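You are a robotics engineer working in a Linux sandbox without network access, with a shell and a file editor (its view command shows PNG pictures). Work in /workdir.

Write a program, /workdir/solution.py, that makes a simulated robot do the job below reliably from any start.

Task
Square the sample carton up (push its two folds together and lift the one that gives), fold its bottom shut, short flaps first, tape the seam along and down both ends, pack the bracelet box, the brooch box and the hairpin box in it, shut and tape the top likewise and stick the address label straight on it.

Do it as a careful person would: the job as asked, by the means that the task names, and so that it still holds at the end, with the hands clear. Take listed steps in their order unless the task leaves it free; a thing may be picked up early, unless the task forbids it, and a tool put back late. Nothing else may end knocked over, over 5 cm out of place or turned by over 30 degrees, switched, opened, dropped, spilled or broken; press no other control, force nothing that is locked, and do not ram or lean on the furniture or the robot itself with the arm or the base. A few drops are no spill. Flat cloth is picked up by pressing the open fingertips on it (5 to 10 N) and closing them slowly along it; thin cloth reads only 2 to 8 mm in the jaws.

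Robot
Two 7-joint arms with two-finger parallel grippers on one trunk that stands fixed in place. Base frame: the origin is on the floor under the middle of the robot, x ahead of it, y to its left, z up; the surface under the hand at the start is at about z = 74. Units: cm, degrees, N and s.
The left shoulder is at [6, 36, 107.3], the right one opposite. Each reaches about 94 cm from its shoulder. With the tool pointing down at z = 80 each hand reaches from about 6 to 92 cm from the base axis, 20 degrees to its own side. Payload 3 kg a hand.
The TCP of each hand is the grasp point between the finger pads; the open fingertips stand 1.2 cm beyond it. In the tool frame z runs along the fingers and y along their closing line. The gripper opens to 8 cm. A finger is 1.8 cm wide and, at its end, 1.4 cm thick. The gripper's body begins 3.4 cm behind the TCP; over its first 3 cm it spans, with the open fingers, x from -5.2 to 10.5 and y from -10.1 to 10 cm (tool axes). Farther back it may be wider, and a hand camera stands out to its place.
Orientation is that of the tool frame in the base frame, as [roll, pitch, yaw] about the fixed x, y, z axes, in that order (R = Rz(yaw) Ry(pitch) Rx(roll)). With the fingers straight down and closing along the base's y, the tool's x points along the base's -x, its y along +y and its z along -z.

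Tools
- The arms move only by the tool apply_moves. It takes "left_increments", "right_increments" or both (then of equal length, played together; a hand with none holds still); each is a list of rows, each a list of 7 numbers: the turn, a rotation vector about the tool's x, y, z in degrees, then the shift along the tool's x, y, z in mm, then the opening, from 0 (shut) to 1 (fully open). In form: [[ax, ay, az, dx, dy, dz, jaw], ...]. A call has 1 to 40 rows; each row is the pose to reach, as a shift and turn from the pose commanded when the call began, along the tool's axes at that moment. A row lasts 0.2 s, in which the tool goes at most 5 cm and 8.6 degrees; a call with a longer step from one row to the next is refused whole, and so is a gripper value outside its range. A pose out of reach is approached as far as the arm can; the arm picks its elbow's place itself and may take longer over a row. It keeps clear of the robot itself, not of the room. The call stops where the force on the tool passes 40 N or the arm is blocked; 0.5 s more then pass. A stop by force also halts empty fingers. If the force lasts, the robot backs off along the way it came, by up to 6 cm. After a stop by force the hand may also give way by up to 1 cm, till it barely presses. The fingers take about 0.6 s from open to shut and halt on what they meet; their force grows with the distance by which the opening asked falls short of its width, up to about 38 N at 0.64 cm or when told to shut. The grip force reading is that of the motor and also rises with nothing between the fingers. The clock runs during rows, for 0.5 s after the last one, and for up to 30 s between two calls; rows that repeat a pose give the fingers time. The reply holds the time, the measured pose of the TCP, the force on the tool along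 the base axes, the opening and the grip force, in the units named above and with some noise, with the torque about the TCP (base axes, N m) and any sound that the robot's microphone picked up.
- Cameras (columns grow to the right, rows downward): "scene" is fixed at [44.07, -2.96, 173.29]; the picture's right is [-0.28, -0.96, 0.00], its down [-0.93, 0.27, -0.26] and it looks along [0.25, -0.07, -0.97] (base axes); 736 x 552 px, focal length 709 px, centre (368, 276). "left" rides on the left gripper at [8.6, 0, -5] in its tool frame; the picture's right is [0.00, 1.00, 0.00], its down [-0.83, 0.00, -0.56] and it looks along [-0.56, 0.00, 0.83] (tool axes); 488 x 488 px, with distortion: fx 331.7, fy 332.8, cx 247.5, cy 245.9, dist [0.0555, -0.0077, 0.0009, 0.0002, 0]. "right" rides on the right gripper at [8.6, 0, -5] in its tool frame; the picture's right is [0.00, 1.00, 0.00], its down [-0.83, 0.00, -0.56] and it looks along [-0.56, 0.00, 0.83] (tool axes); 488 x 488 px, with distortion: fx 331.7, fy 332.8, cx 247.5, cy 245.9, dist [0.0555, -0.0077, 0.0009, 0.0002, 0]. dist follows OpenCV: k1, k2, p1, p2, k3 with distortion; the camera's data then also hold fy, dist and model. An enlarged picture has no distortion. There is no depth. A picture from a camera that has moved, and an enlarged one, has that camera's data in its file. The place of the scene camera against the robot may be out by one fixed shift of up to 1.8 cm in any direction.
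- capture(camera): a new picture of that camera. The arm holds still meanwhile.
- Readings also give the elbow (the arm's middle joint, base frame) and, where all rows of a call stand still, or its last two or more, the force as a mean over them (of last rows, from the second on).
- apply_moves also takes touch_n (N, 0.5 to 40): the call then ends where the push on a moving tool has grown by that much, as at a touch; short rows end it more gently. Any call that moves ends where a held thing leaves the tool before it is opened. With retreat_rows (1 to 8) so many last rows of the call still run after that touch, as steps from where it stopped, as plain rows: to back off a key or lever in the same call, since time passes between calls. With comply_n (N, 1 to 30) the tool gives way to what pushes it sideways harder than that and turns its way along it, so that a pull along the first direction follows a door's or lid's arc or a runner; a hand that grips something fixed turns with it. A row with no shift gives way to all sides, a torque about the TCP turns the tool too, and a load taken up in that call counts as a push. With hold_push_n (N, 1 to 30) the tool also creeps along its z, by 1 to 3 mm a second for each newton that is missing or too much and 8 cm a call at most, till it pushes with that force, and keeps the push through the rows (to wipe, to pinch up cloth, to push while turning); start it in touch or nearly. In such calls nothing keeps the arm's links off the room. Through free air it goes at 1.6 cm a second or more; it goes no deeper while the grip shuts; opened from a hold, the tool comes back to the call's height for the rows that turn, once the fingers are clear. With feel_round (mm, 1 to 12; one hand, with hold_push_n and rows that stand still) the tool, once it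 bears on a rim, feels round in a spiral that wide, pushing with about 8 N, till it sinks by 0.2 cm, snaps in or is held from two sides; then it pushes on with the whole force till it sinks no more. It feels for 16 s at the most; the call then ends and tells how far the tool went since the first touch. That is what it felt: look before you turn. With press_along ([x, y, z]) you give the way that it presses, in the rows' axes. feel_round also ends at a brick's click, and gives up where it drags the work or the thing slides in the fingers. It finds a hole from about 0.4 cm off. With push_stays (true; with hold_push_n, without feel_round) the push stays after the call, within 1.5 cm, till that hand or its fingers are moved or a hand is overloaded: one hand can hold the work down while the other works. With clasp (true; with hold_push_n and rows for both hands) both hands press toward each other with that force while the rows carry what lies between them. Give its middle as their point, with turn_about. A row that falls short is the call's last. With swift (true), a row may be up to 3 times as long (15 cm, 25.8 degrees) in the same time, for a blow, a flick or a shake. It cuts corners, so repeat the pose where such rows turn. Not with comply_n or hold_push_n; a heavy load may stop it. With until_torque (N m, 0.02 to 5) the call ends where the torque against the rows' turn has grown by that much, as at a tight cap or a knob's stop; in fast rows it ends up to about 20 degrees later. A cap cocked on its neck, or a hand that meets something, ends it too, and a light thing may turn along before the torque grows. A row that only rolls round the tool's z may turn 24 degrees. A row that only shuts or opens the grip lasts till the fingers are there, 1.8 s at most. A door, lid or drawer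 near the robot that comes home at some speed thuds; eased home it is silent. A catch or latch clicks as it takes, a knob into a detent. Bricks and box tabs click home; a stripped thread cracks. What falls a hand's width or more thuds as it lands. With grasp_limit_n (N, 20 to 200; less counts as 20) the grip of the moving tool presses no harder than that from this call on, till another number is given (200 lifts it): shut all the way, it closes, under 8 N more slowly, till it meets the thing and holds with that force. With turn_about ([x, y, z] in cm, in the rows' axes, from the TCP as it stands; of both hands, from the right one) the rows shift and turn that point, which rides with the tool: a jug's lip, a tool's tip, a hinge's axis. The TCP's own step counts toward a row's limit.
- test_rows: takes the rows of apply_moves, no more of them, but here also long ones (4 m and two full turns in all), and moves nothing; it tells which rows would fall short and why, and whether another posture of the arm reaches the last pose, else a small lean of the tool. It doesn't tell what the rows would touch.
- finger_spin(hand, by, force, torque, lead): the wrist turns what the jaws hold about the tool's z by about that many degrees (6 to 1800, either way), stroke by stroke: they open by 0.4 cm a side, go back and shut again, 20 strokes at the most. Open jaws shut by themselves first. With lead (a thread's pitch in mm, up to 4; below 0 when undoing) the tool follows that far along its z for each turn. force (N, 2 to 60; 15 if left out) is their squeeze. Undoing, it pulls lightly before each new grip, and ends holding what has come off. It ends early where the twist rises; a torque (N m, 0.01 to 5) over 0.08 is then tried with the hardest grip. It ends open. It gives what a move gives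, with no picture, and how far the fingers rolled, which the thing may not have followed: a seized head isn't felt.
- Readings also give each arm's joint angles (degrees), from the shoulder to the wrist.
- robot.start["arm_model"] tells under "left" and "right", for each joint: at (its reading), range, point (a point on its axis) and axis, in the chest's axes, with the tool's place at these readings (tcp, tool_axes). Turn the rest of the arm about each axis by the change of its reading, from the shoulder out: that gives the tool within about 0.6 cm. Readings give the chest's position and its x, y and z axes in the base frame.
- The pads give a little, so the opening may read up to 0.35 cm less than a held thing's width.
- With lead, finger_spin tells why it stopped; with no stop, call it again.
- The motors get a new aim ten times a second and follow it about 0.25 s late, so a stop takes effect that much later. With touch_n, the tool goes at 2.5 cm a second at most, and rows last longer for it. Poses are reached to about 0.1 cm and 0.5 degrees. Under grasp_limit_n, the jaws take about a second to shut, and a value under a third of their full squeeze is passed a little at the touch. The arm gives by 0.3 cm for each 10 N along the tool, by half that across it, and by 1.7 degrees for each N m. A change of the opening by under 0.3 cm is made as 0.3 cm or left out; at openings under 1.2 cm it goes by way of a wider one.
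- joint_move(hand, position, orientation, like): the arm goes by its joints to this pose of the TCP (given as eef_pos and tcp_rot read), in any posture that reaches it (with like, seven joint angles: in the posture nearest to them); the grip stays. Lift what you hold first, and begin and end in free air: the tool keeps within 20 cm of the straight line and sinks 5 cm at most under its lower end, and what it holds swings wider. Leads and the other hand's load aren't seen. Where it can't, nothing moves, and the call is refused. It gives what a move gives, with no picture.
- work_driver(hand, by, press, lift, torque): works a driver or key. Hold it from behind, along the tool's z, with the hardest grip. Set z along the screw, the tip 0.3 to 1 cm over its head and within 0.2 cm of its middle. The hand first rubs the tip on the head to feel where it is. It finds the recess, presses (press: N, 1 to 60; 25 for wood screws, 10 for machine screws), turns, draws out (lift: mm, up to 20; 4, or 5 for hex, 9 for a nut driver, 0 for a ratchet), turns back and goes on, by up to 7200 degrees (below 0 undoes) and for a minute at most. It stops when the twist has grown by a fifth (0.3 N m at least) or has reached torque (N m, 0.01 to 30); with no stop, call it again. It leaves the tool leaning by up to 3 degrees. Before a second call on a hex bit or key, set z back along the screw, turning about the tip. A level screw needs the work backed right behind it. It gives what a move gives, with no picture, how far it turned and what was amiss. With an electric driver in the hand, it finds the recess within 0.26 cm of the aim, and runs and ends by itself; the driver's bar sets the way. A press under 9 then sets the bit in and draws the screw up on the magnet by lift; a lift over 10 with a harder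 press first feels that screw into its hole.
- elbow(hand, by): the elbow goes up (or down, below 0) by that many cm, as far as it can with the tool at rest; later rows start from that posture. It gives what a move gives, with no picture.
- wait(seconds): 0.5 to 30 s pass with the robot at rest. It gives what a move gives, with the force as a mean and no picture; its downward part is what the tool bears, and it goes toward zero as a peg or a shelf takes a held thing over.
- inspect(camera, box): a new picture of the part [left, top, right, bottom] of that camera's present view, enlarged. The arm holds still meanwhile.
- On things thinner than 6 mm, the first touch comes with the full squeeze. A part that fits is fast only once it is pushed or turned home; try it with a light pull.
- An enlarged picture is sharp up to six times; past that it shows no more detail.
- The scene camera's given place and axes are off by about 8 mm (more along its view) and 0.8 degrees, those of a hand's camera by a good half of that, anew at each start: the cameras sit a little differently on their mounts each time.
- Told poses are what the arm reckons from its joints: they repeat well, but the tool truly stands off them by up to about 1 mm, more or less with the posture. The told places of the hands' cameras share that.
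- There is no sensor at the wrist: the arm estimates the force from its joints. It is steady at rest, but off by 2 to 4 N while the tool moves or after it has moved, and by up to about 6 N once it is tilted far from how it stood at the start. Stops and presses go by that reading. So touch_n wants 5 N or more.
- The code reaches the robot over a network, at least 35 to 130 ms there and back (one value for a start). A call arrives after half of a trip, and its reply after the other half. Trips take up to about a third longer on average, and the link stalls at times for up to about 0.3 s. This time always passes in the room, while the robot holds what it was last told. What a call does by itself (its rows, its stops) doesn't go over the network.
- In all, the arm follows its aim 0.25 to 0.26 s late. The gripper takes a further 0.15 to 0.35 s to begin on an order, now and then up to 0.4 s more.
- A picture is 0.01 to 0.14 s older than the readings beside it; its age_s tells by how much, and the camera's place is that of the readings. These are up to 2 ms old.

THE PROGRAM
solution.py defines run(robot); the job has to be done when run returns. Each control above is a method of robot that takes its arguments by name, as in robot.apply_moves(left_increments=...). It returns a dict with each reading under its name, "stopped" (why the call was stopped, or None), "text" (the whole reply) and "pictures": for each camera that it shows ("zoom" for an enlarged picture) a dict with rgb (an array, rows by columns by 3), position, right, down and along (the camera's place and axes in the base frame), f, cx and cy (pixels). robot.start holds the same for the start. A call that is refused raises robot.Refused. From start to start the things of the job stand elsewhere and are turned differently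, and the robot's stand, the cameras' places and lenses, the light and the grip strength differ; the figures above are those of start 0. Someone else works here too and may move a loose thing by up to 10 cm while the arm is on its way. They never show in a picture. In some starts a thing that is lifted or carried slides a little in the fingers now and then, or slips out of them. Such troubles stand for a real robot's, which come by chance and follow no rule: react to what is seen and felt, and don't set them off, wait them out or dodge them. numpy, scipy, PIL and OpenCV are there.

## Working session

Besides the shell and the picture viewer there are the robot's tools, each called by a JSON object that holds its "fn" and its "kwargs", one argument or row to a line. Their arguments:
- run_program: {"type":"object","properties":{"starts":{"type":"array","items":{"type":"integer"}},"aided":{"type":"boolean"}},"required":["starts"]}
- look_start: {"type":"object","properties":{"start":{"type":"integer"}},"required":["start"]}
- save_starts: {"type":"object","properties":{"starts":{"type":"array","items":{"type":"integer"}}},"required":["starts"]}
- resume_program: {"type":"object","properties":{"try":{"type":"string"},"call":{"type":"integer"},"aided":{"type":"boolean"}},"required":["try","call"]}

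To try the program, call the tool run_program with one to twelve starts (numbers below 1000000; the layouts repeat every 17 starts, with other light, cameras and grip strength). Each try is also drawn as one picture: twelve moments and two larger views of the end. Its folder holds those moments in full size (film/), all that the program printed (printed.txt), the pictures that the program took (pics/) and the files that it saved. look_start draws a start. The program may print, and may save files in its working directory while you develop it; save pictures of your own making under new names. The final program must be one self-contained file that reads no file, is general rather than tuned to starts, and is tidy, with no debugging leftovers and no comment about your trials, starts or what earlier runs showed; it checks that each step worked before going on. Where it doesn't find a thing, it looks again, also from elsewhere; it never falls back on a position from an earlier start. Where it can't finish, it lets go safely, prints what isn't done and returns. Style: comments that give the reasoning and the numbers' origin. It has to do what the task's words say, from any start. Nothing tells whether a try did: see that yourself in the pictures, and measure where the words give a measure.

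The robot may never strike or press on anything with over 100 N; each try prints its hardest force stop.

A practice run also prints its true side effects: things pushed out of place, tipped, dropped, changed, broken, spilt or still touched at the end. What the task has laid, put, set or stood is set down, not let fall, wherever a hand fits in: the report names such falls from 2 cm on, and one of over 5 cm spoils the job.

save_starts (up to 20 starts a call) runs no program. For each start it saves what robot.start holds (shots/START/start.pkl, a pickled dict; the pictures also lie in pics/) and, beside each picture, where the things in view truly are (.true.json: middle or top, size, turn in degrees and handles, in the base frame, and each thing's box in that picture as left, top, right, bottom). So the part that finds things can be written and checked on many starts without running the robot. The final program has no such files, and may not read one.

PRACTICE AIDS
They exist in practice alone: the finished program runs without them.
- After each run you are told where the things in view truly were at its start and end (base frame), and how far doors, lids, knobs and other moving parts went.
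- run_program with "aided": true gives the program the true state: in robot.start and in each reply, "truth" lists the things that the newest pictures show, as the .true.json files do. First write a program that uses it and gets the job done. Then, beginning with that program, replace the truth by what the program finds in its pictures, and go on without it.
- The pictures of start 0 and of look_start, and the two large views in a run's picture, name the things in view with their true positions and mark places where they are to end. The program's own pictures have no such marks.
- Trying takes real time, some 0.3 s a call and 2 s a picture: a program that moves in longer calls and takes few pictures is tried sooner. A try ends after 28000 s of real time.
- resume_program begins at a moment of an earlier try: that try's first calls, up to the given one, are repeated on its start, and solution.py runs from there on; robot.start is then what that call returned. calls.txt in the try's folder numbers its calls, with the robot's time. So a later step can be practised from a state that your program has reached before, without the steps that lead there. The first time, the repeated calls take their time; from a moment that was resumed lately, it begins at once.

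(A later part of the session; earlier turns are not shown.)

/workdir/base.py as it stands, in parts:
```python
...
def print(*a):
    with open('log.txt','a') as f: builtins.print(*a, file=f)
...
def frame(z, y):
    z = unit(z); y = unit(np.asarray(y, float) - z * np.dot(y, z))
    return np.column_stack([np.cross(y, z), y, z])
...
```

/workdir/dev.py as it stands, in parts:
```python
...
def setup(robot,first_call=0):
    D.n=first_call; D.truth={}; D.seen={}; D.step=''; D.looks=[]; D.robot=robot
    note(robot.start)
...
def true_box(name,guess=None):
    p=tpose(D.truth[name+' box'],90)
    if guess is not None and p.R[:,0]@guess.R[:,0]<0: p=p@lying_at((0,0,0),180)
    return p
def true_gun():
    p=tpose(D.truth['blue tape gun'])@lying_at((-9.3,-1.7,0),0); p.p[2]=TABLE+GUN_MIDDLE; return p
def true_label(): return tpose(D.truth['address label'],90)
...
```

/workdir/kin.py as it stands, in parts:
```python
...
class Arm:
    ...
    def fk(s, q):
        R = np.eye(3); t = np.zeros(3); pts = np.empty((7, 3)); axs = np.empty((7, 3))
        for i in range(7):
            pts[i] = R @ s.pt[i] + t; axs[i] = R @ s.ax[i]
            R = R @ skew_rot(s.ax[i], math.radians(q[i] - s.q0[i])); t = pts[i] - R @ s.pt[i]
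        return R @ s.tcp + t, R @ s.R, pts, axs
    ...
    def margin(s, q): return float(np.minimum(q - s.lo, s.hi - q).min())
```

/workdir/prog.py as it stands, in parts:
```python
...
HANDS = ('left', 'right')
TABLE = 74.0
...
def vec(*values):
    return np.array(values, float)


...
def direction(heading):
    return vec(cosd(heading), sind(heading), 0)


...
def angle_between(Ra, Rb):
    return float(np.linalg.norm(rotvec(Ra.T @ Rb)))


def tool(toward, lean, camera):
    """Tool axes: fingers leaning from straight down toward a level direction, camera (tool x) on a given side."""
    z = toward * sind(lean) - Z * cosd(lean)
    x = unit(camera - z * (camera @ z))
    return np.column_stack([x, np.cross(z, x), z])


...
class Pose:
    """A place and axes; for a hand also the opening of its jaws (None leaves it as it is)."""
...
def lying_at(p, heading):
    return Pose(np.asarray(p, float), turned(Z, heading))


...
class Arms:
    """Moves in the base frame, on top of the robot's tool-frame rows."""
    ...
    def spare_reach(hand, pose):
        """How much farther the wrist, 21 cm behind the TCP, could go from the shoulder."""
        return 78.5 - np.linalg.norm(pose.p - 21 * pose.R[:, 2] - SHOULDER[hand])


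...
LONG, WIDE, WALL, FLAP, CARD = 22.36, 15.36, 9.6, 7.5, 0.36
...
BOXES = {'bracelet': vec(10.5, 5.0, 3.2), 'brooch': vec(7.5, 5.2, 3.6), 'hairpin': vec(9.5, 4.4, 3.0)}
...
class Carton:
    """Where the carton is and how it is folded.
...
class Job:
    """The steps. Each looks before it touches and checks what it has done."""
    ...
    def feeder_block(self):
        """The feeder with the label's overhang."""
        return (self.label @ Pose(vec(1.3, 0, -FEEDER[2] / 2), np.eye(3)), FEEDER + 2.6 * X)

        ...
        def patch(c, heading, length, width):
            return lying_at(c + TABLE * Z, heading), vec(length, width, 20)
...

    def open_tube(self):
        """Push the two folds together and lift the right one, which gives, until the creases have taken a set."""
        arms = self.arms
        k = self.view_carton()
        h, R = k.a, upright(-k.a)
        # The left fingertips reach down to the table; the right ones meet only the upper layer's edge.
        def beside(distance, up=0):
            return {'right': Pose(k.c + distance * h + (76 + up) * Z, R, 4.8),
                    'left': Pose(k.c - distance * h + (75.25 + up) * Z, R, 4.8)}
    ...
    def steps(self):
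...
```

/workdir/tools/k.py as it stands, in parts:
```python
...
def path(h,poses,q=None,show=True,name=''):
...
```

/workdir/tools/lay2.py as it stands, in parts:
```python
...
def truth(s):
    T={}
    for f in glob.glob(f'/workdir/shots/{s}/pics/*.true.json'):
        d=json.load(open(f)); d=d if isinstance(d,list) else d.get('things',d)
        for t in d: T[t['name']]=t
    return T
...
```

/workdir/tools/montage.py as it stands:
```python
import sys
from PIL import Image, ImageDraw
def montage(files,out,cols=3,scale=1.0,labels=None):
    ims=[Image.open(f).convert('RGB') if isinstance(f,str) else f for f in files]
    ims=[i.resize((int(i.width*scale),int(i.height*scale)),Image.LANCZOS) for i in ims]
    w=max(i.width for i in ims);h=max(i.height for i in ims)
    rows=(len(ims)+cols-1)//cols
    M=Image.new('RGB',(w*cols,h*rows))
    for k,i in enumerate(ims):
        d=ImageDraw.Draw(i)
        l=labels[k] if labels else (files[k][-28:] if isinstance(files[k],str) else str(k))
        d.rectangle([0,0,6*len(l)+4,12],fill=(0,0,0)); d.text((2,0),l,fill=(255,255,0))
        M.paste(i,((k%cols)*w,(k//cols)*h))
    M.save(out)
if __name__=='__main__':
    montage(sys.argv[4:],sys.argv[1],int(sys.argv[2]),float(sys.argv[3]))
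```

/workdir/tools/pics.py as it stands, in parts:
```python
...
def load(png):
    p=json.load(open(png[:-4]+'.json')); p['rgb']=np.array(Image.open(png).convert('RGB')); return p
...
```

```bash
cd /workdir; cat dev.py; cat kin.py; cat tools/nulltest.py
```

```text
"""dev driver: logging, truth stand-ins, dumps, resume"""
import sys, pickle, os, traceback, time, importlib, builtins
sys.path.insert(0,'/workdir')
src=''.join(open(f'/workdir/src/{f}').read() for f in sorted(os.listdir('/workdir/src')) if f.endswith('.py'))
open('/workdir/prog.py','w').write(src)
import prog as P
from prog import *
np.set_printoptions(precision=2, suppress=True, linewidth=150)
def log(*a):
    with open('log.txt','a') as f: builtins.print(*a, file=f)
def fmt(v,n=1): return '['+' '.join(f'{x:.{n}f}' for x in v)+']'
class D: pass
def setup(robot,first_call=0):
    D.n=first_call; D.truth={}; D.seen={}; D.step=''; D.looks=[]; D.robot=robot
    note(robot.start)
def note(rep):
    for t in rep.get('truth') or []:
        k=t['name'].replace('sample carton ',''); D.truth[k]=t; D.seen[k]=D.n
_call=P.Arms.call
def call(self,control,**kw):
    D.n+=1
    try: rep=_call(self,control,**kw)
    except self.robot.Refused as e: log(f'#{D.n} REFUSED {control}',e); D.n-=D.refused_free; raise
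    note(rep)
    if control in ('apply_moves','joint_move','wait'):
        hs=[h for h in HANDS if h+'_increments' in kw or kw.get('hand')==h] or HANDS
        o=''
        for h in hs:
            o+=f" {h[0].upper()}{fmt(self.pose(h).p)} F{fmt(self.force(h),0)} w{self.width(h):.1f}"
            q=np.array(rep[h+'_joint angles']); lo=np.array([-164,-99,-164,6,-164,-33,-209]); hi=np.array([164,99,164,174,164,179,119])
            if control=='joint_move' or np.minimum(q-lo,hi-q).min()<8: o+=' q'+fmt(q,0)
        extra=[l[:170] for l in rep['text'].split('\n') if not l.startswith(('left_','right_','clock','chest','left joints','right joints','stop','truth'))]
        log(f"#{D.n} {control[0]}{o}",(rep['stopped'] or '')[8:110],*extra)
    return rep
D.refused_free=0
P.Arms.call=call
def fresh(k): return D.seen.get(k,-9)>=D.n-3
def tpose(t,off=0): return lying_at(t['centre'],t['yaw']+off)
def true_box(name,guess=None):
    p=tpose(D.truth[name+' box'],90)
    if guess is not None and p.R[:,0]@guess.R[:,0]<0: p=p@lying_at((0,0,0),180)
    return p
def true_gun():
    p=tpose(D.truth['blue tape gun'])@lying_at((-9.3,-1.7,0),0); p.p[2]=TABLE+GUN_MIDDLE; return p
def true_label(): return tpose(D.truth['address label'],90)
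def true_carton(g):
    t=D.truth['sample carton']; a=direction(t['yaw']); n=np.cross(Z,a)
    sk=[(D.seen[k],v(D.truth[k]['now'])) for k,v in (('left wall',lambda x:x),('right wall',lambda x:x),('back wall',lambda x:180-x)) if k in D.truth]
    sk=max(sk)[1] if sk else 2
    c=level(t['centre'])
    if g.stage=='lying': return replace(g,c=c+7.5*cosd(sk)*a,heading=t['yaw'],skew=sk)
    w='bottom' if g.stage=='bottom up' else 'top'
    names=dict(left='left',right='right',near='front',far='back') if w=='bottom' else dict(left='left',right='right',near='back',far='front')
    fl={s:(D.truth[f'{k} {w} flap']['now'] if fresh(f'{k} {w} flap') else g.flaps[s]) for s,k in names.items()}
    if w=='bottom': c=c+7.5*direction(t['yaw']+sk)+0.18*n
    else: sk=180-sk; c=c-7.5*direction(t['yaw']+sk)-0.18*n
    return replace(g,c=c,heading=t['yaw'],skew=sk,flaps=fl)
def show(k): return f"{k.stage} c{fmt(k.c[:2])} h{k.heading:.1f} sk{k.skew:.0f} "+' '.join(f'{s[0]}{v:.0f}' for s,v in k.flaps.items())
def dump(kind,pictures,**kw):
    ps=[]
    for p in pictures:
        d=dict(p if isinstance(p,dict) else p.data); d['png']=cv2.imencode('.png',d.pop('rgb'))[1]; d.pop('truth',None); ps.append(d)
    os.makedirs('looks',exist_ok=True)
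    pickle.dump(dict(kind=kind,step=D.step,pictures=ps,truth={k:v for k,v in D.truth.items() if fresh(k)},**kw),open(f'looks/{D.n:04d}_{kind}.pkl','wb'))
class TrueTable:
    def __init__(s,y): s.y=y
    def margin(s,pts): return min(s.y-pts[:,1].max(),pts[:,0].min()-39)
class TrueEyes(P.Eyes):
    def look(self,*hands):
        out=[]
        for h in hands:
            p=self.arms.call('capture',camera=h)['pictures'][h]; p['hand']=h; q=self.arms.pose(h); p['tool']=(q.p,q.R,q.gap); out.append(p)
        return out
    def calibrate(self,pics): dump('survey',pics); D.survey=dict(D.truth); pickle.dump(D.truth,open('looks/survey_truth.pk','wb'))
    def table(self,pics): return TrueTable(D.truth['label feeder']['centre'][1]+22)
    def flat_carton(self,pics): return true_carton(Carton(0*X,0))
    def gun(self,pics,guess=None):
        if guess: dump('gun',pics,guess=guess,true=true_gun())
        log('   gun',fmt(true_gun().p),true_gun().heading); return true_gun()
    def label(self,pics,guess=None):
        if guess: dump('label',pics,guess=guess,true=true_label())
        return true_label()
    def box(self,name,pics,guess=None):
        t=true_box(name,guess)
        if guess: dump('box',pics,guess=guess,true=t,name=name); log('   box',name,fmt(t.p),round(t.heading),'off',fmt(t.p-guess.p),'tilt',D.truth[name+' box']['tilt'],'' if fresh(name+' box') else 'STALE')
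        return t
    def carton(self,pics,guess,loose=()):
        if not fresh('sample carton'): self.arms.call('capture',camera='scene')
        t=true_carton(guess); dump('carton',pics,guess=guess,true=t,loose=loose)
        log('   carton',show(t),'off',fmt((t.c-guess.c)[:2]),round(t.heading-guess.heading,1),'z',D.truth['sample carton']['centre'][2],'tilt',D.truth['sample carton']['tilt'],'' if fresh('sample carton') else 'STALE')
        return t
    def held_box(self,name,pic,tool): dump('heldbox',[pic],name=name); log('   held',{k:v for k,v in D.truth[name+' box'].items() if k in('centre','yaw','tilt')})
    def packed_box(self,name,pics,k):
        dump('packed',pics,name=name,carton=k); t=D.truth[name+' box']; d=vec(*t['centre'])-k.c
        log('   packed',name,round(d@k.a,1),round(d@k.n,1),t['centre'][2],round(wrap(t['yaw']+90-k.heading,180)),t['tilt'])
    def held_gun(self,pic,tool):
        dump('heldgun',[pic]); t=D.truth['blue tape gun']; g=Pose(vec(3.3,0,0),P.tool(X,23.4,X))
        log('   heldgun centre off',fmt((tool@g.inverse()).inverse().place(t['centre'])-vec(9.3,1.7,0.3))); return g
    def stuck_label(self,pics,k):
        dump('stuck',pics,carton=k); t=D.truth['address label']; d=vec(*t['centre'])-k.c
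        log('   stuck',round(d@k.a,1),round(d@k.n,1),t['foot_top_z'],round(wrap(t['yaw']+90-k.heading,180)),t['tilt'])
def drive(robot,first=0,last=99,state=None,eyes=TrueEyes,patch=None):
    job=P.Job(robot); job.eyes=eyes(job.arms); n0=0
    if state:
        s=pickle.load(open(f'/workdir/runs/{state}/state{first}.pk','rb')); n0=s['n']
        job.__dict__.update(s['job']); job.eyes.__dict__.update(s['eyes']); job.arms.aim=s['aim']
    setup(robot,n0)
    if state: D.truth={**s['truth'],**D.truth}; D.seen={**s['seen'],**D.seen}
    if patch: patch(job)
    for i,(name,step) in enumerate(job.steps()):
        if i<first: continue
        pickle.dump(dict(n=D.n,truth=D.truth,seen=D.seen,aim=job.arms.aim,job={k:v for k,v in job.__dict__.items() if k not in('arms','eyes')},eyes={k:v for k,v in job.eyes.__dict__.items() if k!='arms'}),open(f'state{i}.pk','wb'))
        if i>last: break
        D.step=name; log(f'STEP {i} {name} call {D.n}')
        try: step()
        except Exception as e:
            log('FAIL',i,name,repr(e)[:200]); log(''.join(traceback.format_tb(e.__traceback__)[-3:]) if not isinstance(e,Snag) else '')
            job.arms.call('capture',camera='scene'); break
    else: log('DONE')
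from base import *
def skew_rot(a, t):
    K = np.array([[0, -a[2], a[1]], [a[2], 0, -a[0]], [-a[1], a[0], 0]])
    return np.eye(3) + math.sin(t) * K + (1 - math.cos(t)) * K @ K
class Arm:
    def __init__(s, start, h):
        m = start['arm_model'][h]; c = V(*start['chest position']); A = np.array(start['chest axes']).T
        s.q0 = V(*m['at']); s.lo, s.hi = np.array(m['range']).T
        s.pt = np.array(m['point']) @ A.T + c; s.ax = np.array([unit(a) for a in m['axis']]) @ A.T
        s.tcp = A @ V(*m['tcp']) + c; s.R = Rot.from_matrix(A @ np.array(m['tool_axes']).T).as_matrix()
    def fk(s, q):
        R = np.eye(3); t = np.zeros(3); pts = np.empty((7, 3)); axs = np.empty((7, 3))
        for i in range(7):
            pts[i] = R @ s.pt[i] + t; axs[i] = R @ s.ax[i]
            R = R @ skew_rot(s.ax[i], math.radians(q[i] - s.q0[i])); t = pts[i] - R @ s.pt[i]
        return R @ s.tcp + t, R @ s.R, pts, axs
    def ik(s, p, R, q, iters=60, rest=None):
        q = np.array(q, float); mid = (s.lo + s.hi) / 2; half = (s.hi - s.lo) / 2
        for k in range(iters):
            pc, Rc, pts, axs = s.fk(q)
            e = np.r_[p - pc, 20 * Rot.from_matrix(R @ Rc.T).as_rotvec()]
            J = np.vstack([np.cross(axs, pc - pts).T, 20 * axs.T])
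            Jp = J.T @ np.linalg.inv(J @ J.T + 2 * np.eye(6))
            u = (q - mid) / half; g = -0.15 * u ** 7 if rest is None else np.radians(rest - q) * 0.2 - 0.3 * u ** 9
            dq = Jp @ e + (np.eye(7) - np.linalg.pinv(J) @ J) @ g
            dq *= min(1, 0.3 / (np.abs(dq).max() + 1e-9))
            q = np.clip(q + np.degrees(dq), s.lo, s.hi)
            if np.linalg.norm(e) < 0.02 and np.abs(dq).max() < 2e-3: break
        pc, Rc, pts, _ = s.fk(q)
        return q, np.linalg.norm(p - pc) + ang(R, Rc) / 3
    def margin(s, q): return float(np.minimum(q - s.lo, s.hi - q).min())
import sys; sys.path.insert(0,'/workdir/tools')
from k import *
def follow(a,q,poses,w=20,lam=1.0,gain=0.0,W=np.ones(7)):
    q=np.array(q,float); mid=(a.lo+a.hi)/2; half=(a.hi-a.lo)/2
    p0,R0,_,_=a.fk(q)
    for p,R in poses:
        n=max(1,int(max(np.linalg.norm(p-p0)/1,ang(R,R0)/2))+1); rv=Rot.from_matrix(R0.T@R).as_rotvec()
        for i in range(1,n+1):
            pt,Rt=p0+(p-p0)*i/n,R0@Rot.from_rotvec(rv*i/n).as_matrix()
            for k in range(2):
                pc,Rc,pts,axs=a.fk(q); e=np.r_[pt-pc,w*Rot.from_matrix(Rt@Rc.T).as_rotvec()]
                J=np.vstack([np.cross(axs,pc-pts).T,w*axs.T]); Jp=(W[:,None]*J.T)@np.linalg.inv(J@(W[:,None]*J.T)+lam*np.eye(6))
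                u=(q-mid)/half
                q=np.clip(q+np.degrees(Jp@e+(np.eye(7)-np.linalg.pinv(J)@J)@(-gain*u**3)),a.lo,a.hi)
        p0,R0=p,R
    return q
cases=[('right',[-82.5,67.4,93.6,124,-88.3,14.4,20.6],[-79.1,74.9,84.2,125.4,-120.2,13.5,42.3]),
('right',[-79.1,74.9,84.2,125.4,-120.2,13.5,42.3],[-77.9,82.9,79.5,124.1,-130.8,14.6,44.1]),
('right',[-78.2,84.6,80.6,126.6,-134.6,17.7,47.2],[-75,83.6,92,140.4,-137.8,35.2,61]),
('left',[-55.9,38,72.9,121.6,-114,28.2,0],[-44,59.2,59,115.7,-141.8,36.9,13.3]),
('left',[-28.3,51.3,65.6,114,-110.3,11.9,-30.3],[-31,65.5,63.7,115.5,-136.4,17.3,-17.8]),
('left',[52.2,13.6,-35.3,132.7,10.6,-13.1,-88.2],[35.6,36.9,-19.5,128.9,3.1,-32.4,-76.2]),
('left',[-9,10,20,109,50,94,-125],[109,39,-64,134,163,34,-131]),
('right',[-75,83.6,92,140.4,-137.8,35.2,61],[1.2,55.9,67.1,136.6,-146.5,100.8,67.5])]
for h,q0,q1 in cases:
    a=A[h]; p,R,_,_=a.fk(q1)
    print(h,fmt(q1,0),*[fmt(follow(a,q0,[(p,R)],gain=g),0) for g in (0,0.02)])
```

```bash
cd /workdir; sed -n 270,330p src/d_job.py; cat tools/k.py tools/log.sh tools/sheet.py; ls runs | tail; cat runs/066_start4/calls.txt | head -30; ls runs/066_start4 runs/066_start4/looks
```

```text
        def at(inward, z, lean, gap):
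            return Pose(level(edge) + inward * e + z * Z, tool(e, lean, -k.a), gap)
        arms.park('right', high=104)
        arms.hop({'left': at(-2, edge[2], 45, OPEN)}, 100)
        arms.go('left', at(3.3, edge[2], 45, OPEN), step=1)
        arms.go('left', [at(3.3, 84, 55, 4), at(3.0, 87, 60, 1.6)], step=1, turn=3)
        arms.grip('left', 0)
        if not 0.05 < arms.width('left') < 0.8:
            raise Snag('the flap is not between the fingers')
        a, n = direction(self.SEAM), direction(self.SEAM + 90)
        goal = Pose(self.work_place + WIDE / 2 * n - 6 * a, upright(-a))
        arms.go('left', [at(8, 97, 30, None), goal.at_height(101)], step=2, turn=4)
        arms.go('left', goal.at_height(94), step=0.5, touch_n=5)
        arms.grip('left', 2)
        arms.shift('left', 7 * Z)
        skew = 28
        self.carton = Carton(self.work_place + WIDE / 2 * (n - direction(self.SEAM + skew)), self.SEAM, 'bottom up', skew)
        self.view_carton('skew')

    def push_short_flap(self, hand, k, aside):
        """Fold a bottom short flap in with open jaws, then stay behind its wall as a fence."""
        m = k.inward(hand)
        hinge = k.c - 11 * m + k.rim * Z

        def at(inward, up, lean):
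            return Pose(hinge + aside * k.n + inward * m + up * Z, tool(m, lean, -Z), OPEN)
        self.arms.go(hand, [at(-1.8, -0.5, 62), at(-1.8, 4, 65), at(0.8, 3.6, 65), at(2, 2, 65), at(2, 0.6, 55),
                            at(2, 0.2, 52), at(1.8, -0.3, 48)], step=0.7, turn=3)
        self.arms.wait(4)
        self.arms.go(hand, [at(1.5, 3.5, 50), at(-3, 3, 50), at(-3, -2, 50), at(-1.8, -2, 50)], step=1.5)

    def square_up(self):
        """The right hand holds the far wall by its flap, the left swings the end wall square and a little past.

        The tube would spring back; the first short flap, once it is in, keeps it square.
        """
        arms, was = self.arms, self.carton
        a, n = was.a, was.n
        k = replace(was, c=was.c + WIDE / 2 * (direction(was.heading + was.skew) - n), skew=90)
        pinch = Pose(k.c + WIDE / 2 * n + 2 * a + (k.height - 1.7) * Z, tool(-a, 25, Z), 2.4)

        def wall(angle, off=0):
            along, normal = -direction(k.heading + angle), direction(k.heading + angle - 90)
            corner = k.c + 7.5 * n - 11 * a
            return Pose(corner + 7.2 * along - (1.8 + off) * normal + (k.rim - 2.2) * Z, tool(normal, 60, -Z), OPEN)
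        arms.hop({'left': wall(was.skew, 3.5).at_height(110), 'right': pinch + (5 * Z + 2 * a)}, 112)
        arms.go('right', pinch, step=1)
        arms.grip('right', 0)
        if not 0.05 < arms.width('right') < 0.8:
            raise Snag('the far flap is not between the fingers')
        arms.go('left', wall(was.skew, 3.5))
        arms.go('left', [wall(angle) for angle in np.linspace(was.skew, 108, 9)], step=1, turn=3)
        arms.wait(6)
        arms.go('left', [wall(100), wall(90)], step=1, turn=3)
        self.push_short_flap('left', k, 0.4)
        arms.grip('right', 2.4)
        arms.hop({'right': Pose(k.c + 14.5 * a + k.rim * Z, tool(-a, 62, -Z), OPEN)}, 110)
        self.push_short_flap('right', k, 0)
        arms.move({hand: arms.aim[hand] + (-3 * k.inward(hand)) for hand in HANDS})
        self.carton = replace(k, skew=87.4).folded(left=65, right=65)
        self.view_carton('left', 'right')
import sys,pickle; sys.path.insert(0,'/workdir')
from kin import *
from builtins import print
START=pickle.load(open('/workdir/shots/0/start.pkl','rb'))
A={h:Arm(START,h) for h in HANDS}
HOME={'left':V(10,0,0,125,0,55,10),'right':V(10,0,0,125,0,55,10)}
def path(h,poses,q=None,show=True,name=''):
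    a=A[h]; q=HOME[h] if q is None else q
    p0,R0,_,_=a.fk(q); out=[]
    for p,R in poses:
        n=max(1,int(max(np.linalg.norm(p-p0)/5,ang(R,R0)/10))+1); rv=Rot.from_matrix(R0.T@R).as_rotvec(); worst=0
        for i in range(1,n+1):
            q,e=a.ik(p0+(p-p0)*i/n,R0@Rot.from_rotvec(rv*i/n).as_matrix(),q,iters=8 if i<n else 40); 
        pts=a.fk(q)[2]
        if show: print(name,h[0],fmt(p,0),'err%.1f'%e,'q',fmt(q,0),'m%.0f'%a.margin(q),'elbow',fmt(pts[3],0),'wrist',fmt(pts[5],0))
        p0,R0=p,R; out.append((q,e))
    return out
def lean(d,a): return unit(d*math.sin(math.radians(a))-Z*math.cos(math.radians(a)))
def posture(h,p,R,n=1):
    """elbow-up postures with the wrist well bent, best first"""
    a=A[h]; s=1 if h=='left' else -1; out=[]
    az=math.degrees(math.atan2(p[1]-36*s,p[0]-6))
    for q5 in (-120,0,120):
        for q7 in (-150,-45,60):
            for sw in (0,35):
                q0=V(-s*az-sw,20+sw/2,sw*1.3,115,q5,60,q7)
                q,e=a.ik(p,R,q0,iters=50)
                if e<0.2:
                    el=a.fk(q)[2][3]
                    out.append((min(a.margin(q),q[5],45)+0.1*(el[2]-130),q,el))
    out.sort(key=lambda t:-t[0]); return out[:n]
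#!/bin/bash
r=$(ls -d /workdir/runs/* | sort -V | tail -1); cut -c1-${2:-260} $r/log.txt | tail -${1:-60}
import sys,glob,os; sys.path.insert(0,'/workdir/tools')
from montage import montage
# sheet.py [run] cols scale pattern... : montage of the pictures of a run (default newest)
a=sys.argv[1:]
runs=sorted(glob.glob('/workdir/runs/*'),key=lambda r:int(os.path.basename(r).split('_')[0]))
run=runs[-1] if a[0]=='-' else [r for r in runs if int(os.path.basename(r).split('_')[0])==int(a[0])][-1]
fs=[f for f in sorted(glob.glob(run+'/pics/*.png')) if '000_' not in f]
if len(a)>3 and a[3]=='film': fs=sorted(glob.glob(run+'/film/*.png'))
elif len(a)>3 and a[3]!='all': fs=[f for f in fs if any(k in os.path.basename(f) for k in a[3].split(','))]
if len(a)>4: fs=eval('fs['+a[4]+']')
print(run,len(fs)); montage(fs,'/workdir/view/m1.jpg',int(a[1]),float(a[2]),[os.path.basename(f) for f in fs])
057_start4
058_start4
059_start4
060_start4
061_start4
062_start4
063_start4
064_start4
065_start4
066_start4
1 1.6 s apply_moves
2 2.4 s apply_moves
3 4.6 s joint_move
4 5.5 s joint_move
5 7.0 s apply_moves
6 7.1 s capture
7 7.2 s capture
8 10.1 s joint_move
9 13.3 s joint_move
10 14.0 s apply_moves
11 14.1 s capture
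12 14.2 s capture
13 16.6 s joint_move
14 19.1 s joint_move
15 19.9 s apply_moves
16 19.9 s capture
17 20.0 s capture
18 23.1 s joint_move
19 24.4 s apply_moves
20 26.3 s apply_moves
21 26.4 s capture
22 28.6 s apply_moves
23 31.3 s apply_moves
24 32.9 s apply_moves
25 34.2 s apply_moves
26 36.0 s joint_move
27 37.6 s apply_moves
28 39.3 s apply_moves
29 41.5 s apply_moves
30 42.8 s apply_moves
runs/066_start4:
calls.txt
film
film.png
log.txt
looks
pics
printed.txt
solution.py
state0.pk
state1.pk
state2.pk
state3.pk
state4.pk
state5.pk
state6.pk
state7.pk

runs/066_start4/looks:
0017_survey.pkl
0021_box.pkl
0031_box.pkl
0038_box.pkl
0048_box.pkl
0054_carton.pkl
0062_carton.pkl
0067_carton.pkl
0082_carton.pkl
0102_carton.pkl
0128_carton.pkl
0142_carton.pkl
survey_truth.pk
```

```bash
cd /workdir; cat runs/066_start4/log.txt | cut -c1-200 | tail -75; tail -5 runs/066_start4/calls.txt
```

```text
   carton lying c[57.5 -18.6] h-89.0 sk21 l0 r0 n0 f0 off [-0.3 -0.1] 0.0 z 74.2 tilt 0 
STEP 4 stand it bottom up call 82
#83 j R[45.0 -45.0 104.0] F[1 0 0] w8.0 q[-12 -24 -1 148 -1 56 -12] 
#84 a R[45.0 -45.0 104.0] F[1 -0 1] w8.0 
#85 j L[43.2 -19.9 100.0] F[0 0 3] w8.0 q[106 27 -48 112 -38 35 4] 
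#86 a L[43.2 -19.8 80.6] F[-2 -0 2] w8.0 
#87 a L[48.6 -19.8 80.7] F[-0 0 3] w8.0 
#88 a L[48.2 -19.7 87.0] F[-0 -2 1] w1.7 
#89 a L[48.2 -19.8 87.0] F[-2 -1 4] w0.3 
#90 a L[58.6 -1.7 101.0] F[0 -0 -0] w0.3 
#91 a L[58.8 -1.7 97.5] F[0 2 2] w0.3 in row 9 (left hand): the force on the tool changed by as much as was asked; the commanded pose now li
#92 a L[58.6 -1.8 97.5] F[0 0 1] w2.0 
#93 a L[58.7 -1.8 104.5] F[-0 1 1] w2.0 
#94 a L[58.7 -1.9 114.7] F[0 -0 0] w2.0 R[44.9 -45.0 114.7] F[0 0 -1] w8.0 
#95 REFUSED joint_move it found no way there; nothing moved
#96 j L[45.0 30.1 114.7] F[0 1 0] w2.0 q[8 -30 0 137 0 73 9] 
#97 j R[45.0 -45.0 114.7] F[0 2 -0] w8.0 q[-12 -29 -1 136 -1 73 -13] 
#98 j R[61.6 -14.2 114.8] F[-1 0 -0] w8.0 q[21 7 1 99 0 75 -98] 
#99 j L[48.5 8.4 114.8] F[-1 0 -1] w2.0 q[32 -10 1 118 0 72 -27] 
#100 a L[48.6 8.4 114.7] F[-1 1 -0] w8.0 R[61.6 -14.2 114.7] F[-1 0 -1] w8.0 
   carton bottom up c[55.4 -2.7] h-60.0 sk25 l0 r0 n0 f0 off [0.3 0.1] 0.0 z 86.4 tilt 90 
STEP 5 square it up call 102
#103 j L[53.2 10.8 112.0] F[-1 2 1] w8.0 q[-9 10 20 109 50 94 -125] 
#104 j R[63.7 -10.6 112.0] F[0 0 -1] w8.0 q[-1 17 21 91 19 78 74] 
#105 a L[53.1 10.8 110.0] F[0 -0 3] w8.0 R[63.7 -10.7 102.0] F[2 -0 -0] w2.4 
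#106 a R[62.6 -8.8 97.0] F[1 -1 -1] w2.4 
#107 a R[62.6 -8.9 97.0] F[1 -1 -1] w0.3 
#108 a L[53.2 10.8 89.0] F[-0 2 3] w8.0 
#109 a L[49.9 -1.7 89.0] F[-4 3 5] w8.0 q[109 39 -64 134 163 34 -131] 
#110 w L[49.9 -1.8 89.0] F[-3 2 4] w8.0 q[109 39 -64 134 163 34 -131] R[62.7 -8.9 97.0] F[4 -1 0] w0.3 
#111 a L[48.9 0.2 89.0] F[-2 0 2] w8.0 
#112 a L[50.8 -2.9 91.2] F[-1 1 11] w8.0 
#113 w L[50.8 -2.9 91.2] F[-1 1 10] w8.0 R[62.6 -8.8 97.0] F[2 0 -0] w0.3 
#114 a L[49.0 0.4 89.2] F[-1 1 3] w8.0 
#115 a R[62.7 -8.9 97.0] F[2 -0 -2] w2.4 
#116 a R[62.6 -8.9 110.1] F[2 1 -1] w2.4 
#117 j R[62.3 -23.5 110.0] F[3 -0 -1] w2.4 q[-35 27 38 93 37 97 -122] 
#118 a R[62.3 -23.5 91.2] F[3 -1 -2] w8.0 
#119 a R[59.6 -18.9 91.3] F[3 1 7] w8.0 
#120 w L[49.0 0.3 89.2] F[-2 2 3] w8.0 R[59.6 -18.9 91.2] F[3 1 4] w8.0 
#121 a R[61.4 -22.1 89.2] F[3 -2 -2] w8.0 
#122 a L[47.5 2.9 89.2] F[0 2 3] w8.0 R[62.9 -24.7 89.1] F[2 -1 -3] w8.0 
#123 a L[47.4 2.9 114.7] F[-2 1 2] w8.0 R[62.9 -24.7 114.7] F[2 -1 -2] w8.0 
#124 j R[61.5 -22.2 114.7] F[0 0 -1] w8.0 q[8 2 6 105 0 73 -106] 
#125 j L[48.5 0.3 114.7] F[1 0 -1] w8.0 q[56 -1 -16 109 -0 72 -20] 
#126 a L[48.5 0.3 114.7] F[1 0 -1] w8.0 R[61.5 -22.2 114.7] F[-1 0 -1] w8.0 
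   carton bottom up c[54.7 -11.1] h-57.0 sk87 l69 r91 n-0 f-1 off [-0.3 -0.1] 3.0 z 86.4 tilt 90 
STEP 6 fold the short bottom flaps call 128
#129 j R[61.6 -21.7 111.2] F[0 0 -0] w8.0 q[9 5 4 106 8 72 -35] 
#130 j L[47.9 -0.6 111.2] F[-0 1 0] w8.0 q[41 -4 -0 119 3 57 60] 
#131 a L[47.8 -0.5 97.2] F[-1 1 0] w8.0 R[61.6 -21.6 97.2] F[1 0 1] w8.0 
#132 a L[47.9 -0.6 89.2] F[2 -1 5] w8.0 R[61.5 -21.6 89.1] F[0 2 4] w8.0 
#133 a L[48.6 -1.8 89.1] F[2 -4 3] w3.3 R[60.7 -20.4 88.8] F[-1 4 -2] w3.2 
#134 w L[48.6 -1.7 89.1] F[2 -3 2] w3.2 R[60.7 -20.4 88.8] F[-1 3 -2] w3.2 
#135 a L[47.8 -0.5 89.0] F[2 -2 0] w8.0 R[61.6 -21.8 88.9] F[-1 4 -1] w8.0 
#136 a L[47.8 -0.4 97.2] F[0 1 -1] w8.0 R[61.6 -21.7 97.2] F[-0 1 -1] w8.0 
#137 a L[47.8 -0.5 114.7] F[-0 1 0] w8.0 R[61.7 -21.8 114.6] F[0 2 -1] w8.0 
#138 j R[61.8 -22.0 114.7] F[-0 0 0] w8.0 q[7 2 7 104 -0 73 -109] 
#139 j L[47.7 -0.2 114.7] F[0 -1 1] w8.0 q[40 -2 1 110 0 72 -16] 
#140 a L[47.6 -0.2 114.7] F[-0 -1 1] w8.0 R[61.8 -22.0 114.7] F[-1 -0 -0] w8.0 
   carton bottom up c[54.9 -11.2] h-59.0 sk87 l110 r111 n-0 f-1 off [0.1 -0.0] -2.0 z 86.4 tilt 90 
STEP 7 fold the long bottom flaps call 142
#143 j R[47.3 -22.1 113.2] F[1 1 -1] w8.0 q[18 -34 -0 150 8 41 -19] 
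#144 REFUSED joint_move it found no way there; nothing moved
#145 j L[45.0 30.1 113.2] F[0 -0 0] w8.0 q[8 -29 0 139 0 71 9] 
#146 REFUSED joint_move it found no way there; nothing moved
FAIL 7 fold the long bottom flaps Refused('it found no way there; nothing moved')
  File "/workdir/prog.py", line 148, in call
    reply = getattr(self.robot, control)(**arguments)
           ~~~~~~~~~~~~^^

140 286.1 s capture
141 286.2 s capture
142 289.1 s joint_move
143 290.9 s joint_move
144 291.1 s capture
```

```bash
cd /workdir; sed -i 's/^D.refused_free=0/D.refused_free=1/' dev.py; cat tools/lay2.py; python3 - <<'E'
import pickle
s=pickle.load(open('/workdir/shots/4/start.pkl','rb'))
print(s.keys()); print(s['arm_model']['left'])
import json
for t in json.load(open('/workdir/shots/4/pics/000_scene.true.json')) if 0 else []: print(t)
E
ls shots/4 shots/4/pics; python3 -c "
import pickle
t=pickle.load(open('/workdir/runs/066_start4/looks/survey_truth.pk','rb'))
for k,v in t.items(): print(k,v)"
```

```text
import sys,json,glob; sys.path.insert(0,'/workdir')
from base import *
from builtins import print
def truth(s):
    T={}
    for f in glob.glob(f'/workdir/shots/{s}/pics/*.true.json'):
        d=json.load(open(f)); d=d if isinstance(d,list) else d.get('things',d)
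        for t in d: T[t['name']]=t
    return T
if __name__=='__main__':
  for s in range(17):
    T=truth(s); o=f'{s:2d}'
    for k in ('bracelet box','brooch box','hairpin box'):
        if k in T: c=V(*T[k]['centre']); o+=f" {k[:3]}({c[0]:.0f},{c[1]:.0f},{T[k]['yaw']:.0f}) r{np.hypot(c[0]-6,c[1]-36):.0f}"
    for k in ('label feeder','blue tape gun','sample carton'):
        if k in T: c=V(*T[k]['centre']); o+=f" {k.split()[-1][:3]}({c[0]:.0f},{c[1]:.0f},{T[k]['yaw']:.0f})"
    print(o)
dict_keys(['stopped', 'text', 'clock', 'left_eef_pos', 'left_tcp_rot', 'left_ft_force', 'left_moment', 'left_gripper_width', 'left_grip_force', 'left_joint angles', 'left_elbow', 'right_eef_pos', 'right_tcp_rot', 'right_ft_force', 'right_moment', 'right_gripper_width', 'right_grip_force', 'right_joint angles', 'right_elbow', 'chest position', 'chest axes', 'pictures', 'arm_model'])
{'at': [16.09, -7.59, 5.75, 142.03, 1.13, 45.56, 20.92], 'range': [[-164.0, 164.0], [-99.0, 99.0], [-164.0, 164.0], [6.0, 174.0], [-164.0, 164.0], [-33.0, 179.0], [-209.0, 119.0]], 'point': [[6.0, 36.0, 0.0], [6.0, 36.0, 0.0], [1.99, 37.16, 31.32], [9.58, 34.11, 32.41], [40.49, 22.05, 11.39], [40.49, 22.05, 11.39], [48.7, 18.89, 0.69]], 'axis': [[0.0, 0.0, -1.0], [0.2771, 0.9608, 0.0], [0.1269, -0.0366, -0.9912], [0.3712, 0.9285, 0.0132], [-0.666, 0.2563, 0.7005], [0.3584, 0.9336, -0.0008], [0.0007, 0.0006, 1.0]], 'slides': [False, False, False, False, False, False, False], 'tcp': [48.69, 18.88, -9.31], 'tool_axes': [[-1.0, 0.0015, 0.0007], [0.0015, 1.0, -0.0006], [-0.0007, -0.0006, -1.0]]}
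shots/4:
pics
start.pkl

shots/4/pics:
000_left.json
000_left.png
000_left.true.json
000_right.json
000_right.png
000_right.true.json
000_scene.json
000_scene.png
000_scene.true.json
sample carton {'name': 'sample carton', 'centre': [66.5, -14.0, 74.2], 'size': [22.0, 9.6, 0.4], 'yaw': -93.0, 'tilt': 0, 'foot_top_z': [74.0, 74.3]}
bracelet box {'name': 'bracelet box', 'centre': [68.0, 6.8, 75.6], 'size': [5.0, 10.5, 3.2], 'yaw': 150.0, 'tilt': 0, 'foot_top_z': [74.0, 77.2]}
inside {'name': 'sample carton inside', 'top': [62.3, -13.8, 81.8], 'size': [20.8, 13.8], 'yaw': -93.0}
brooch box {'name': 'brooch box', 'centre': [51.8, 11.8, 75.8], 'size': [5.2, 7.5, 3.6], 'yaw': -61.0, 'tilt': 0, 'foot_top_z': [74.0, 77.6]}
hairpin box {'name': 'hairpin box', 'centre': [51.0, 26.4, 75.5], 'size': [4.4, 9.5, 3.0], 'yaw': 151.0, 'tilt': 0, 'foot_top_z': [74.0, 77.0]}
address label {'name': 'address label', 'centre': [78.5, 17.6, 81.5], 'size': [7.6, 11.4, 0.0], 'yaw': -98.0, 'tilt': 0, 'foot_top_z': [81.4, 81.6]}
back bottom flap {'name': 'sample carton back bottom flap', 'centre': [57.1, -28.5, 75.1], 'handles': [[53.9, -31.9, 75.1]], 'moves': 'turns', 'axis': [-0.06, -1.0, 0.0], 'pivot': [60.9, -28.7, 75.1], 'now': 0.0, 'shut_open': [90.0, 0.0]}
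front bottom flap {'name': 'sample carton front bottom flap', 'centre': [57.9, -13.5, 74.2], 'handles': [[55.1, -9.8, 74.2]], 'moves': 'turns', 'axis': [0.06, 1.0, 0.0], 'pivot': [61.7, -13.8, 74.2], 'now': 0.0, 'shut_open': [90.0, 0.0]}
left bottom flap {'name': 'sample carton left bottom flap', 'centre': [58.5, -10.1, 74.8], 'handles': [[55.4, -12.3, 74.9]], 'moves': 'turns', 'axis': [-0.06, -1.0, 0.03], 'pivot': [62.3, -10.3, 74.8], 'now': 0.0, 'shut_open': [90.0, 0.0]}
back wall {'name': 'sample carton back wall', 'centre': [65.7, -29.0, 75.1], 'moves': 'turns', 'axis': [-1.0, 0.06, 0.0], 'pivot': [65.1, -40.0, 74.9], 'now': 178.0, 'shut_open': [90.0, 0.0]}
left wall {'name': 'sample carton left wall', 'centre': [66.7, -10.5, 74.8], 'moves': 'turns', 'axis': [-1.0, 0.06, 0.0], 'pivot': [66.3, -18.0, 74.9], 'now': 2.0, 'shut_open': [90.0, 0.0]}
back top flap {'name': 'sample carton back top flap', 'centre': [74.3, -29.5, 75.1], 'handles': [[77.3, -29.6, 75.1]], 'moves': 'turns', 'axis': [0.06, 1.0, 0.0], 'pivot': [70.5, -29.3, 75.1], 'now': 0.0, 'shut_open': [90.0, 0.0]}
label feeder {'name': 'label feeder', 'centre': [81.0, 17.2, 77.7], 'size': [12.0, 11.8, 7.5], 'yaw': -98.0, 'tilt': 0, 'foot_top_z': [74.0, 81.5]}
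front top flap {'name': 'sample carton front top flap', 'centre': [75.2, -14.5, 74.2], 'handles': [[78.1, -14.7, 74.2]], 'moves': 'turns', 'axis': [-0.06, -1.0, 0.0], 'pivot': [71.3, -14.3, 74.2], 'now': 0.0, 'shut_open': [90.0, 0.0]}
left top flap {'name': 'sample carton left top flap', 'centre': [75.0, -11.0, 74.8], 'handles': [[77.9, -11.2, 74.8]], 'moves': 'turns', 'axis': [0.06, 1.0, -0.03], 'pivot': [71.2, -10.8, 74.8], 'now': 0.0, 'shut_open': [90.0, 0.0]}
blue tape gun {'name': 'blue tape gun', 'centre': [68.7, -51.2, 76.9], 'size': [30.7, 12.5, 5.8], 'yaw': 13.0, 'tilt': 0, 'foot_top_z': [74.0, 79.8], 'handles': [[60.0, -55.0, 76.9]]}
right bottom flap {'name': 'sample carton right bottom flap', 'centre': [57.3, -32.0, 74.4], 'handles': [[54.4, -29.5, 74.4]], 'moves': 'turns', 'axis': [0.06, 1.0, -0.03], 'pivot': [61.1, -32.3, 74.4], 'now': -0.0, 'shut_open': [90.0, 0.0]}
right wall {'name': 'sample carton right wall', 'centre': [65.5, -32.5, 74.4], 'moves': 'turns', 'axis': [-1.0, 0.06, 0.0], 'pivot': [65.9, -25.0, 74.3], 'now': 2.0, 'shut_open': [90.0, 0.0]}
right top flap {'name': 'sample carton right top flap', 'centre': [73.7, -33.0, 74.4], 'handles': [[76.7, -33.1, 74.4]], 'moves': 'turns', 'axis': [-0.06, -1.0, 0.03], 'pivot': [69.9, -32.7, 74.4], 'now': -0.0, 'shut_open': [90.0, 0.0]}
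```

```bash
cd /workdir; cat > tools/dry.py <<'E'
"""kinematic dry run: python3 tools/dry.py starts [first last] [-v]"""
import sys,os,pickle,inspect; sys.path.insert(0,'/workdir'); sys.path.insert(0,'/workdir/tools')
os.makedirs('/tmp/dry',exist_ok=True); os.chdir('/tmp/dry')
import kin, lay2, dev
from prog import *
import prog as P
from builtins import print
fmt=dev.fmt
P.Arms.call=dev._call
START=pickle.load(open('/workdir/shots/0/start.pkl','rb'))
A={h:kin.Arm(START,h) for h in HANDS}
def track(a,q,pt,Rt,it=2,gain=0.02,w=20,lam=1.0):
    mid=(a.lo+a.hi)/2; half=(a.hi-a.lo)/2
    for k in range(it):
        pc,Rc,pts,axs=a.fk(q); e=np.r_[pt-pc,w*Rotation.from_matrix(Rt@Rc.T).as_rotvec()]
        J=np.vstack([np.cross(axs,pc-pts).T,w*axs.T]); Jp=J.T@np.linalg.inv(J@J.T+lam*np.eye(6))
        u=(q-mid)/half
        dq=Jp@e+(np.eye(7)-np.linalg.pinv(J)@J)@(-gain*u**3*(k<2)); dq*=min(1,0.4/(np.abs(dq).max()+1e-9))
        q=np.clip(q+np.degrees(dq),a.lo,a.hi)
    pc,Rc,_,_=a.fk(q)
    return q,np.linalg.norm(pt-pc)+angle_between(Rc,Rt)/3
def solve(h,p,R,like):
    a=A[h]; best=None; rs=np.random.RandomState(0); like=np.array(like,float)
    for t in range(8):
        q=np.clip(like+(rs.randn(7)*40 if t else 0),a.lo,a.hi); q,e=track(a,q,p,R,40,0)
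        if e<0.3:
            for k in range(25):
                pc,Rc,pts,axs=a.fk(q); J=np.vstack([np.cross(axs,pc-pts).T,20*axs.T])
                q2,e2=track(a,np.clip(q+(np.eye(7)-np.linalg.pinv(J)@J)@(like-q)*0.4,a.lo,a.hi),p,R,3,0)
                if e2<0.3 and np.linalg.norm(q2-like)<np.linalg.norm(q-like)-0.05: q=q2
                else: break
            if best is None or np.linalg.norm(q-like)<np.linalg.norm(best-like): best=q
            if np.linalg.norm(best-like)<110: break
    return best
def skeleton(h,q):
    p,R,pts,_=A[h].fk(q); t=np.linspace(0,1,7)[:,None]
    c=[(pts[3]+t*(pts[5]-pts[3]),6),(pts[5]+t*(pts[6]-pts[5]),6),(pts[6]+t*(p-13*R[:,2]-pts[6]),4.5),(p-6.5*R[:,2]+(t*2-1)*8*R[:,1],2.8),(p-5*R[:,2]+(t*12.5-3.5)*R[:,0],2)]
    return np.vstack([x for x,_ in c]),np.concatenate([[r]*7 for _,r in c])
def apart(q):
    (a,ra),(b,rb)=skeleton('left',q['left']),skeleton('right',q['right'])
    return (np.linalg.norm(a[:,None]-b[None],axis=2)-ra[:,None]-rb[None]).min()
class Fake:
    class Refused(Exception): pass
    def __init__(s,n,verbose):
        st=pickle.load(open(f'/workdir/shots/{n}/start.pkl','rb')); s.v=verbose
        s.q={h:np.array(st[h+'_joint angles']) for h in HANDS}; s.g={h:8. for h in HANDS}
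        s.cmd={h:Pose(*A[h].fk(s.q[h])[:2]) for h in HANDS}; s.start=s.reply(); s.notes=[]; s.job=None
    def reply(s,stopped=None):
        r=dict(text='',stopped=stopped,pictures=dict(left=None,right=None,scene=None))
        for h in HANDS:
            p,R,_,_=A[h].fk(s.q[h])
            if np.linalg.norm(p-s.cmd[h].p)<1: p,R=s.cmd[h].p,s.cmd[h].R
            r.update({h+'_eef_pos':p,h+'_tcp_rot':Rotation.from_matrix(R).as_euler('xyz',degrees=True),h+'_gripper_width':s.g[h],h+'_ft_force':[0,0,0],h+'_joint angles':s.q[h],h+'_grip_force':0})
        return r
    def where(s):
        fs=[f for f in inspect.stack(0) if f.filename.endswith('prog.py') and isinstance(f.frame.f_locals.get('self'),P.Job)]
        return fs[0]
    def note(s,h,e,m,d,q,kind,low=99):
        w=s.where(); bad=e>0.4 or m<5 or d<1 or low<2
        if bad or s.v: print(f"  {'!' if bad else ' '} {w.function}:{w.lineno} {kind} {h[0].upper()} {fmt(s.cmd[h].p,0)} err{e:.1f} m{m:.0f} apart{d:.0f} low{low:.0f} q{fmt(q,0)}")
    def low(s,h):
        a,r=skeleton(h,s.q[h]); a,r=a[:21],r[:21]
        lo=(a[:,2]-r).min()-TABLE
        for b in (s.job.blocks_for_dry() if s.job else []):
            q=np.abs((a-b[0].p)@b[0].R)-np.asarray(b[1])/2; lo=min(lo,(np.linalg.norm(np.maximum(q,0),axis=1)-r).min())
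        return lo
    def apply_moves(s,left_increments=None,right_increments=None,**o):
        rows={h:r for h,r in (('left',left_increments),('right',right_increments)) if r}; base=dict(s.cmd); W={h:[0,99,None,99] for h in rows}; d=99
        for i in range(len(next(iter(rows.values())))):
            for h,r in rows.items():
                t=base[h]@Pose(vec(*r[i][3:6])/10,Rotation.from_rotvec(r[i][:3],degrees=True).as_matrix())
                assert np.linalg.norm(t.p-s.cmd[h].p)<5.01 and angle_between(t.R,s.cmd[h].R)<8.61
                s.q[h],e=track(A[h],s.q[h],t.p,t.R,4); s.cmd[h]=t; s.g[h]=r[i][6]*8; m=A[h].margin(s.q[h])
                W[h][0]=max(W[h][0],e); W[h][3]=min(W[h][3],s.low(h))
                if m<W[h][1]: W[h][1:3]=m,s.q[h]
            d=min(d,apart(s.q))
        for h in rows:
            s.note(h,W[h][0],W[h][1],d,W[h][2] if W[h][1]<5 else s.q[h],'a',W[h][3])
            if W[h][0]>0.9:
                q=solve(h,s.cmd[h].p,s.cmd[h].R,s.q[h])
                if q is not None: s.q[h]=q
            if s.g[h]<0.01:
                w=s.where(); n=w.frame.f_locals.get('name')
                s.g[h]=BOXES[n][1] if n in BOXES else 2.2 if 'gun' in w.function or 'tape' in w.function else 0.3
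        return s.reply('as was asked' if 'touch_n' in o and s.where().function=='open_tube' else None)
    def joint_move(s,hand,position,orientation,like):
        t=Pose(vec(*position),Rotation.from_euler('xyz',orientation,degrees=True).as_matrix()); q=solve(hand,t.p,t.R,like)
        if q is None:
            w=s.where(); print(f'  ! {w.function}:{w.lineno} {hand} NO IK {fmt(t.p)} spare {Arms.spare_reach(hand,t):.1f}'); raise s.Refused('no way')
        s.q[hand]=q; s.cmd[hand]=t; s.note(hand,0,A[hand].margin(q),apart(s.q)-2,q,'j',s.low(hand)); return s.reply()
    def wait(s,seconds): return s.reply()
    def capture(s,camera): return s.reply()
class DryEyes(dev.TrueEyes):
    def look(s,*h): return [None]*len(h)
    def calibrate(s,p): pass
    def gun(s,p,g=None): return dev.true_gun()
    def label(s,p,g=None): return dev.true_label()
    def box(s,name,p,g=None): return g or dev.true_box(name)
    def carton(s,p,g,loose=()): return g
    def held_box(s,*a): pass
    def packed_box(s,*a): pass
    def stuck_label(s,*a): pass
    def held_gun(s,*a): return Pose(vec(3.3,0,0),P.tool(X,23.4,X))
def blocks_for_dry(j):
    b=[]
    if j.label: b.append(j.feeder_block())
    b+=[(p,BOXES[n]) for n,p in j.boxes.items()]
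    k=j.carton
    if k and k.stage!='lying' and k.skew>80:
        b.append((lying_at(k.c+(TABLE+k.height)/2*Z,k.heading),vec(LONG,WIDE,k.height-TABLE)))
    return b
P.Job.blocks_for_dry=blocks_for_dry
def dry(n,first=0,last=99,verbose=False,patch=None):
    r=Fake(n,False); dev.setup(r); T=lay2.truth(n)
    if 'blue tape gun' not in T: T['blue tape gun']=dict(centre=[65,-58,77],yaw=0)
    dev.note(dict(truth=list(T.values()))); job=P.Job(r); job.eyes=DryEyes(job.arms); r.job=job
    for i,(name,step) in enumerate(job.steps()):
        if i>last: break
        if 0<i<first: continue
        r.v=verbose and i>=first
        if i==first and first>1: job.carton=Carton(job.work_place,job.SEAM,'bottom up' if i<10 else 'upright',90) if i>5 else replace(job.carton,c=job.flat_place,heading=-90,skew=20 if i==4 else 2) if i<5 else Carton(job.work_place+WIDE/2*(direction(job.SEAM+90)-direction(job.SEAM+28)),job.SEAM,'bottom up',28)
        if i==first and patch: patch(job)
        if r.v: print(' STEP',i,name)
        try: step()
        except (Snag,r.Refused) as e: print('  FAIL',i,name,e); return
    return job
if __name__=='__main__':
    a=[x for x in sys.argv[1:] if x!='-v']
    for n in eval(f'[{a[0]}]'):
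        print('start',n); j=dry(n,*map(int,a[1:]),verbose='-v' in sys.argv)
E
time python3 tools/dry.py 4
```

```text
start 4
  ! view_carton:393 j R [62 -14 115] err0.0 m75 apart-1 low45 q[21 7 -0 99 -0 74 -99]
  ! square_up:666 a L [50 -2 89] err4.8 m0 apart13 low11 q[34 16 6 133 164 29 -175]
  ! square_up:668 a L [49 0 89] err2.8 m0 apart13 low14 q[42 16 -2 132 164 29 -174]
  ! crease_short_flaps:704 a L [49 0 89] err0.0 m43 apart6 low-3 q[39 15 1 131 6 26 53]
  ! crease_short_flaps:704 a R [61 -22 89] err0.0 m53 apart6 low-3 q[12 20 1 121 11 43 -37]
  ! crease_short_flaps:705 a L [49 -1 89] err0.0 m44 apart3 low-4 q[40 17 -0 129 6 27 53]
  ! crease_short_flaps:705 a R [61 -21 89] err0.0 m52 apart3 low-4 q[13 19 2 122 11 42 -36]
  ! crease_short_flaps:707 a L [49 0 89] err0.0 m43 apart5 low-4 q[40 15 -1 131 6 26 52]
  ! crease_short_flaps:707 a R [61 -22 89] err0.0 m53 apart5 low-4 q[12 20 1 121 11 43 -37]
  ! crease_short_flaps:708 a L [49 0 97] err0.0 m43 apart6 low-3 q[41 6 -2 129 5 38 54]
  ! crease_short_flaps:708 a R [61 -22 97] err0.0 m53 apart6 low-3 q[12 12 1 118 9 53 -35]
  ! shut_long_flaps:752 left NO IK [68.2 -9.5 113.2] spare -6.2
  ! shut_long_flaps:752 left NO IK [68.2 -9.5 113.2] spare -6.2
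  FAIL 7 fold the long bottom flaps no way
real	0m4.476s
user	0m4.350s
sys	0m0.136s
```

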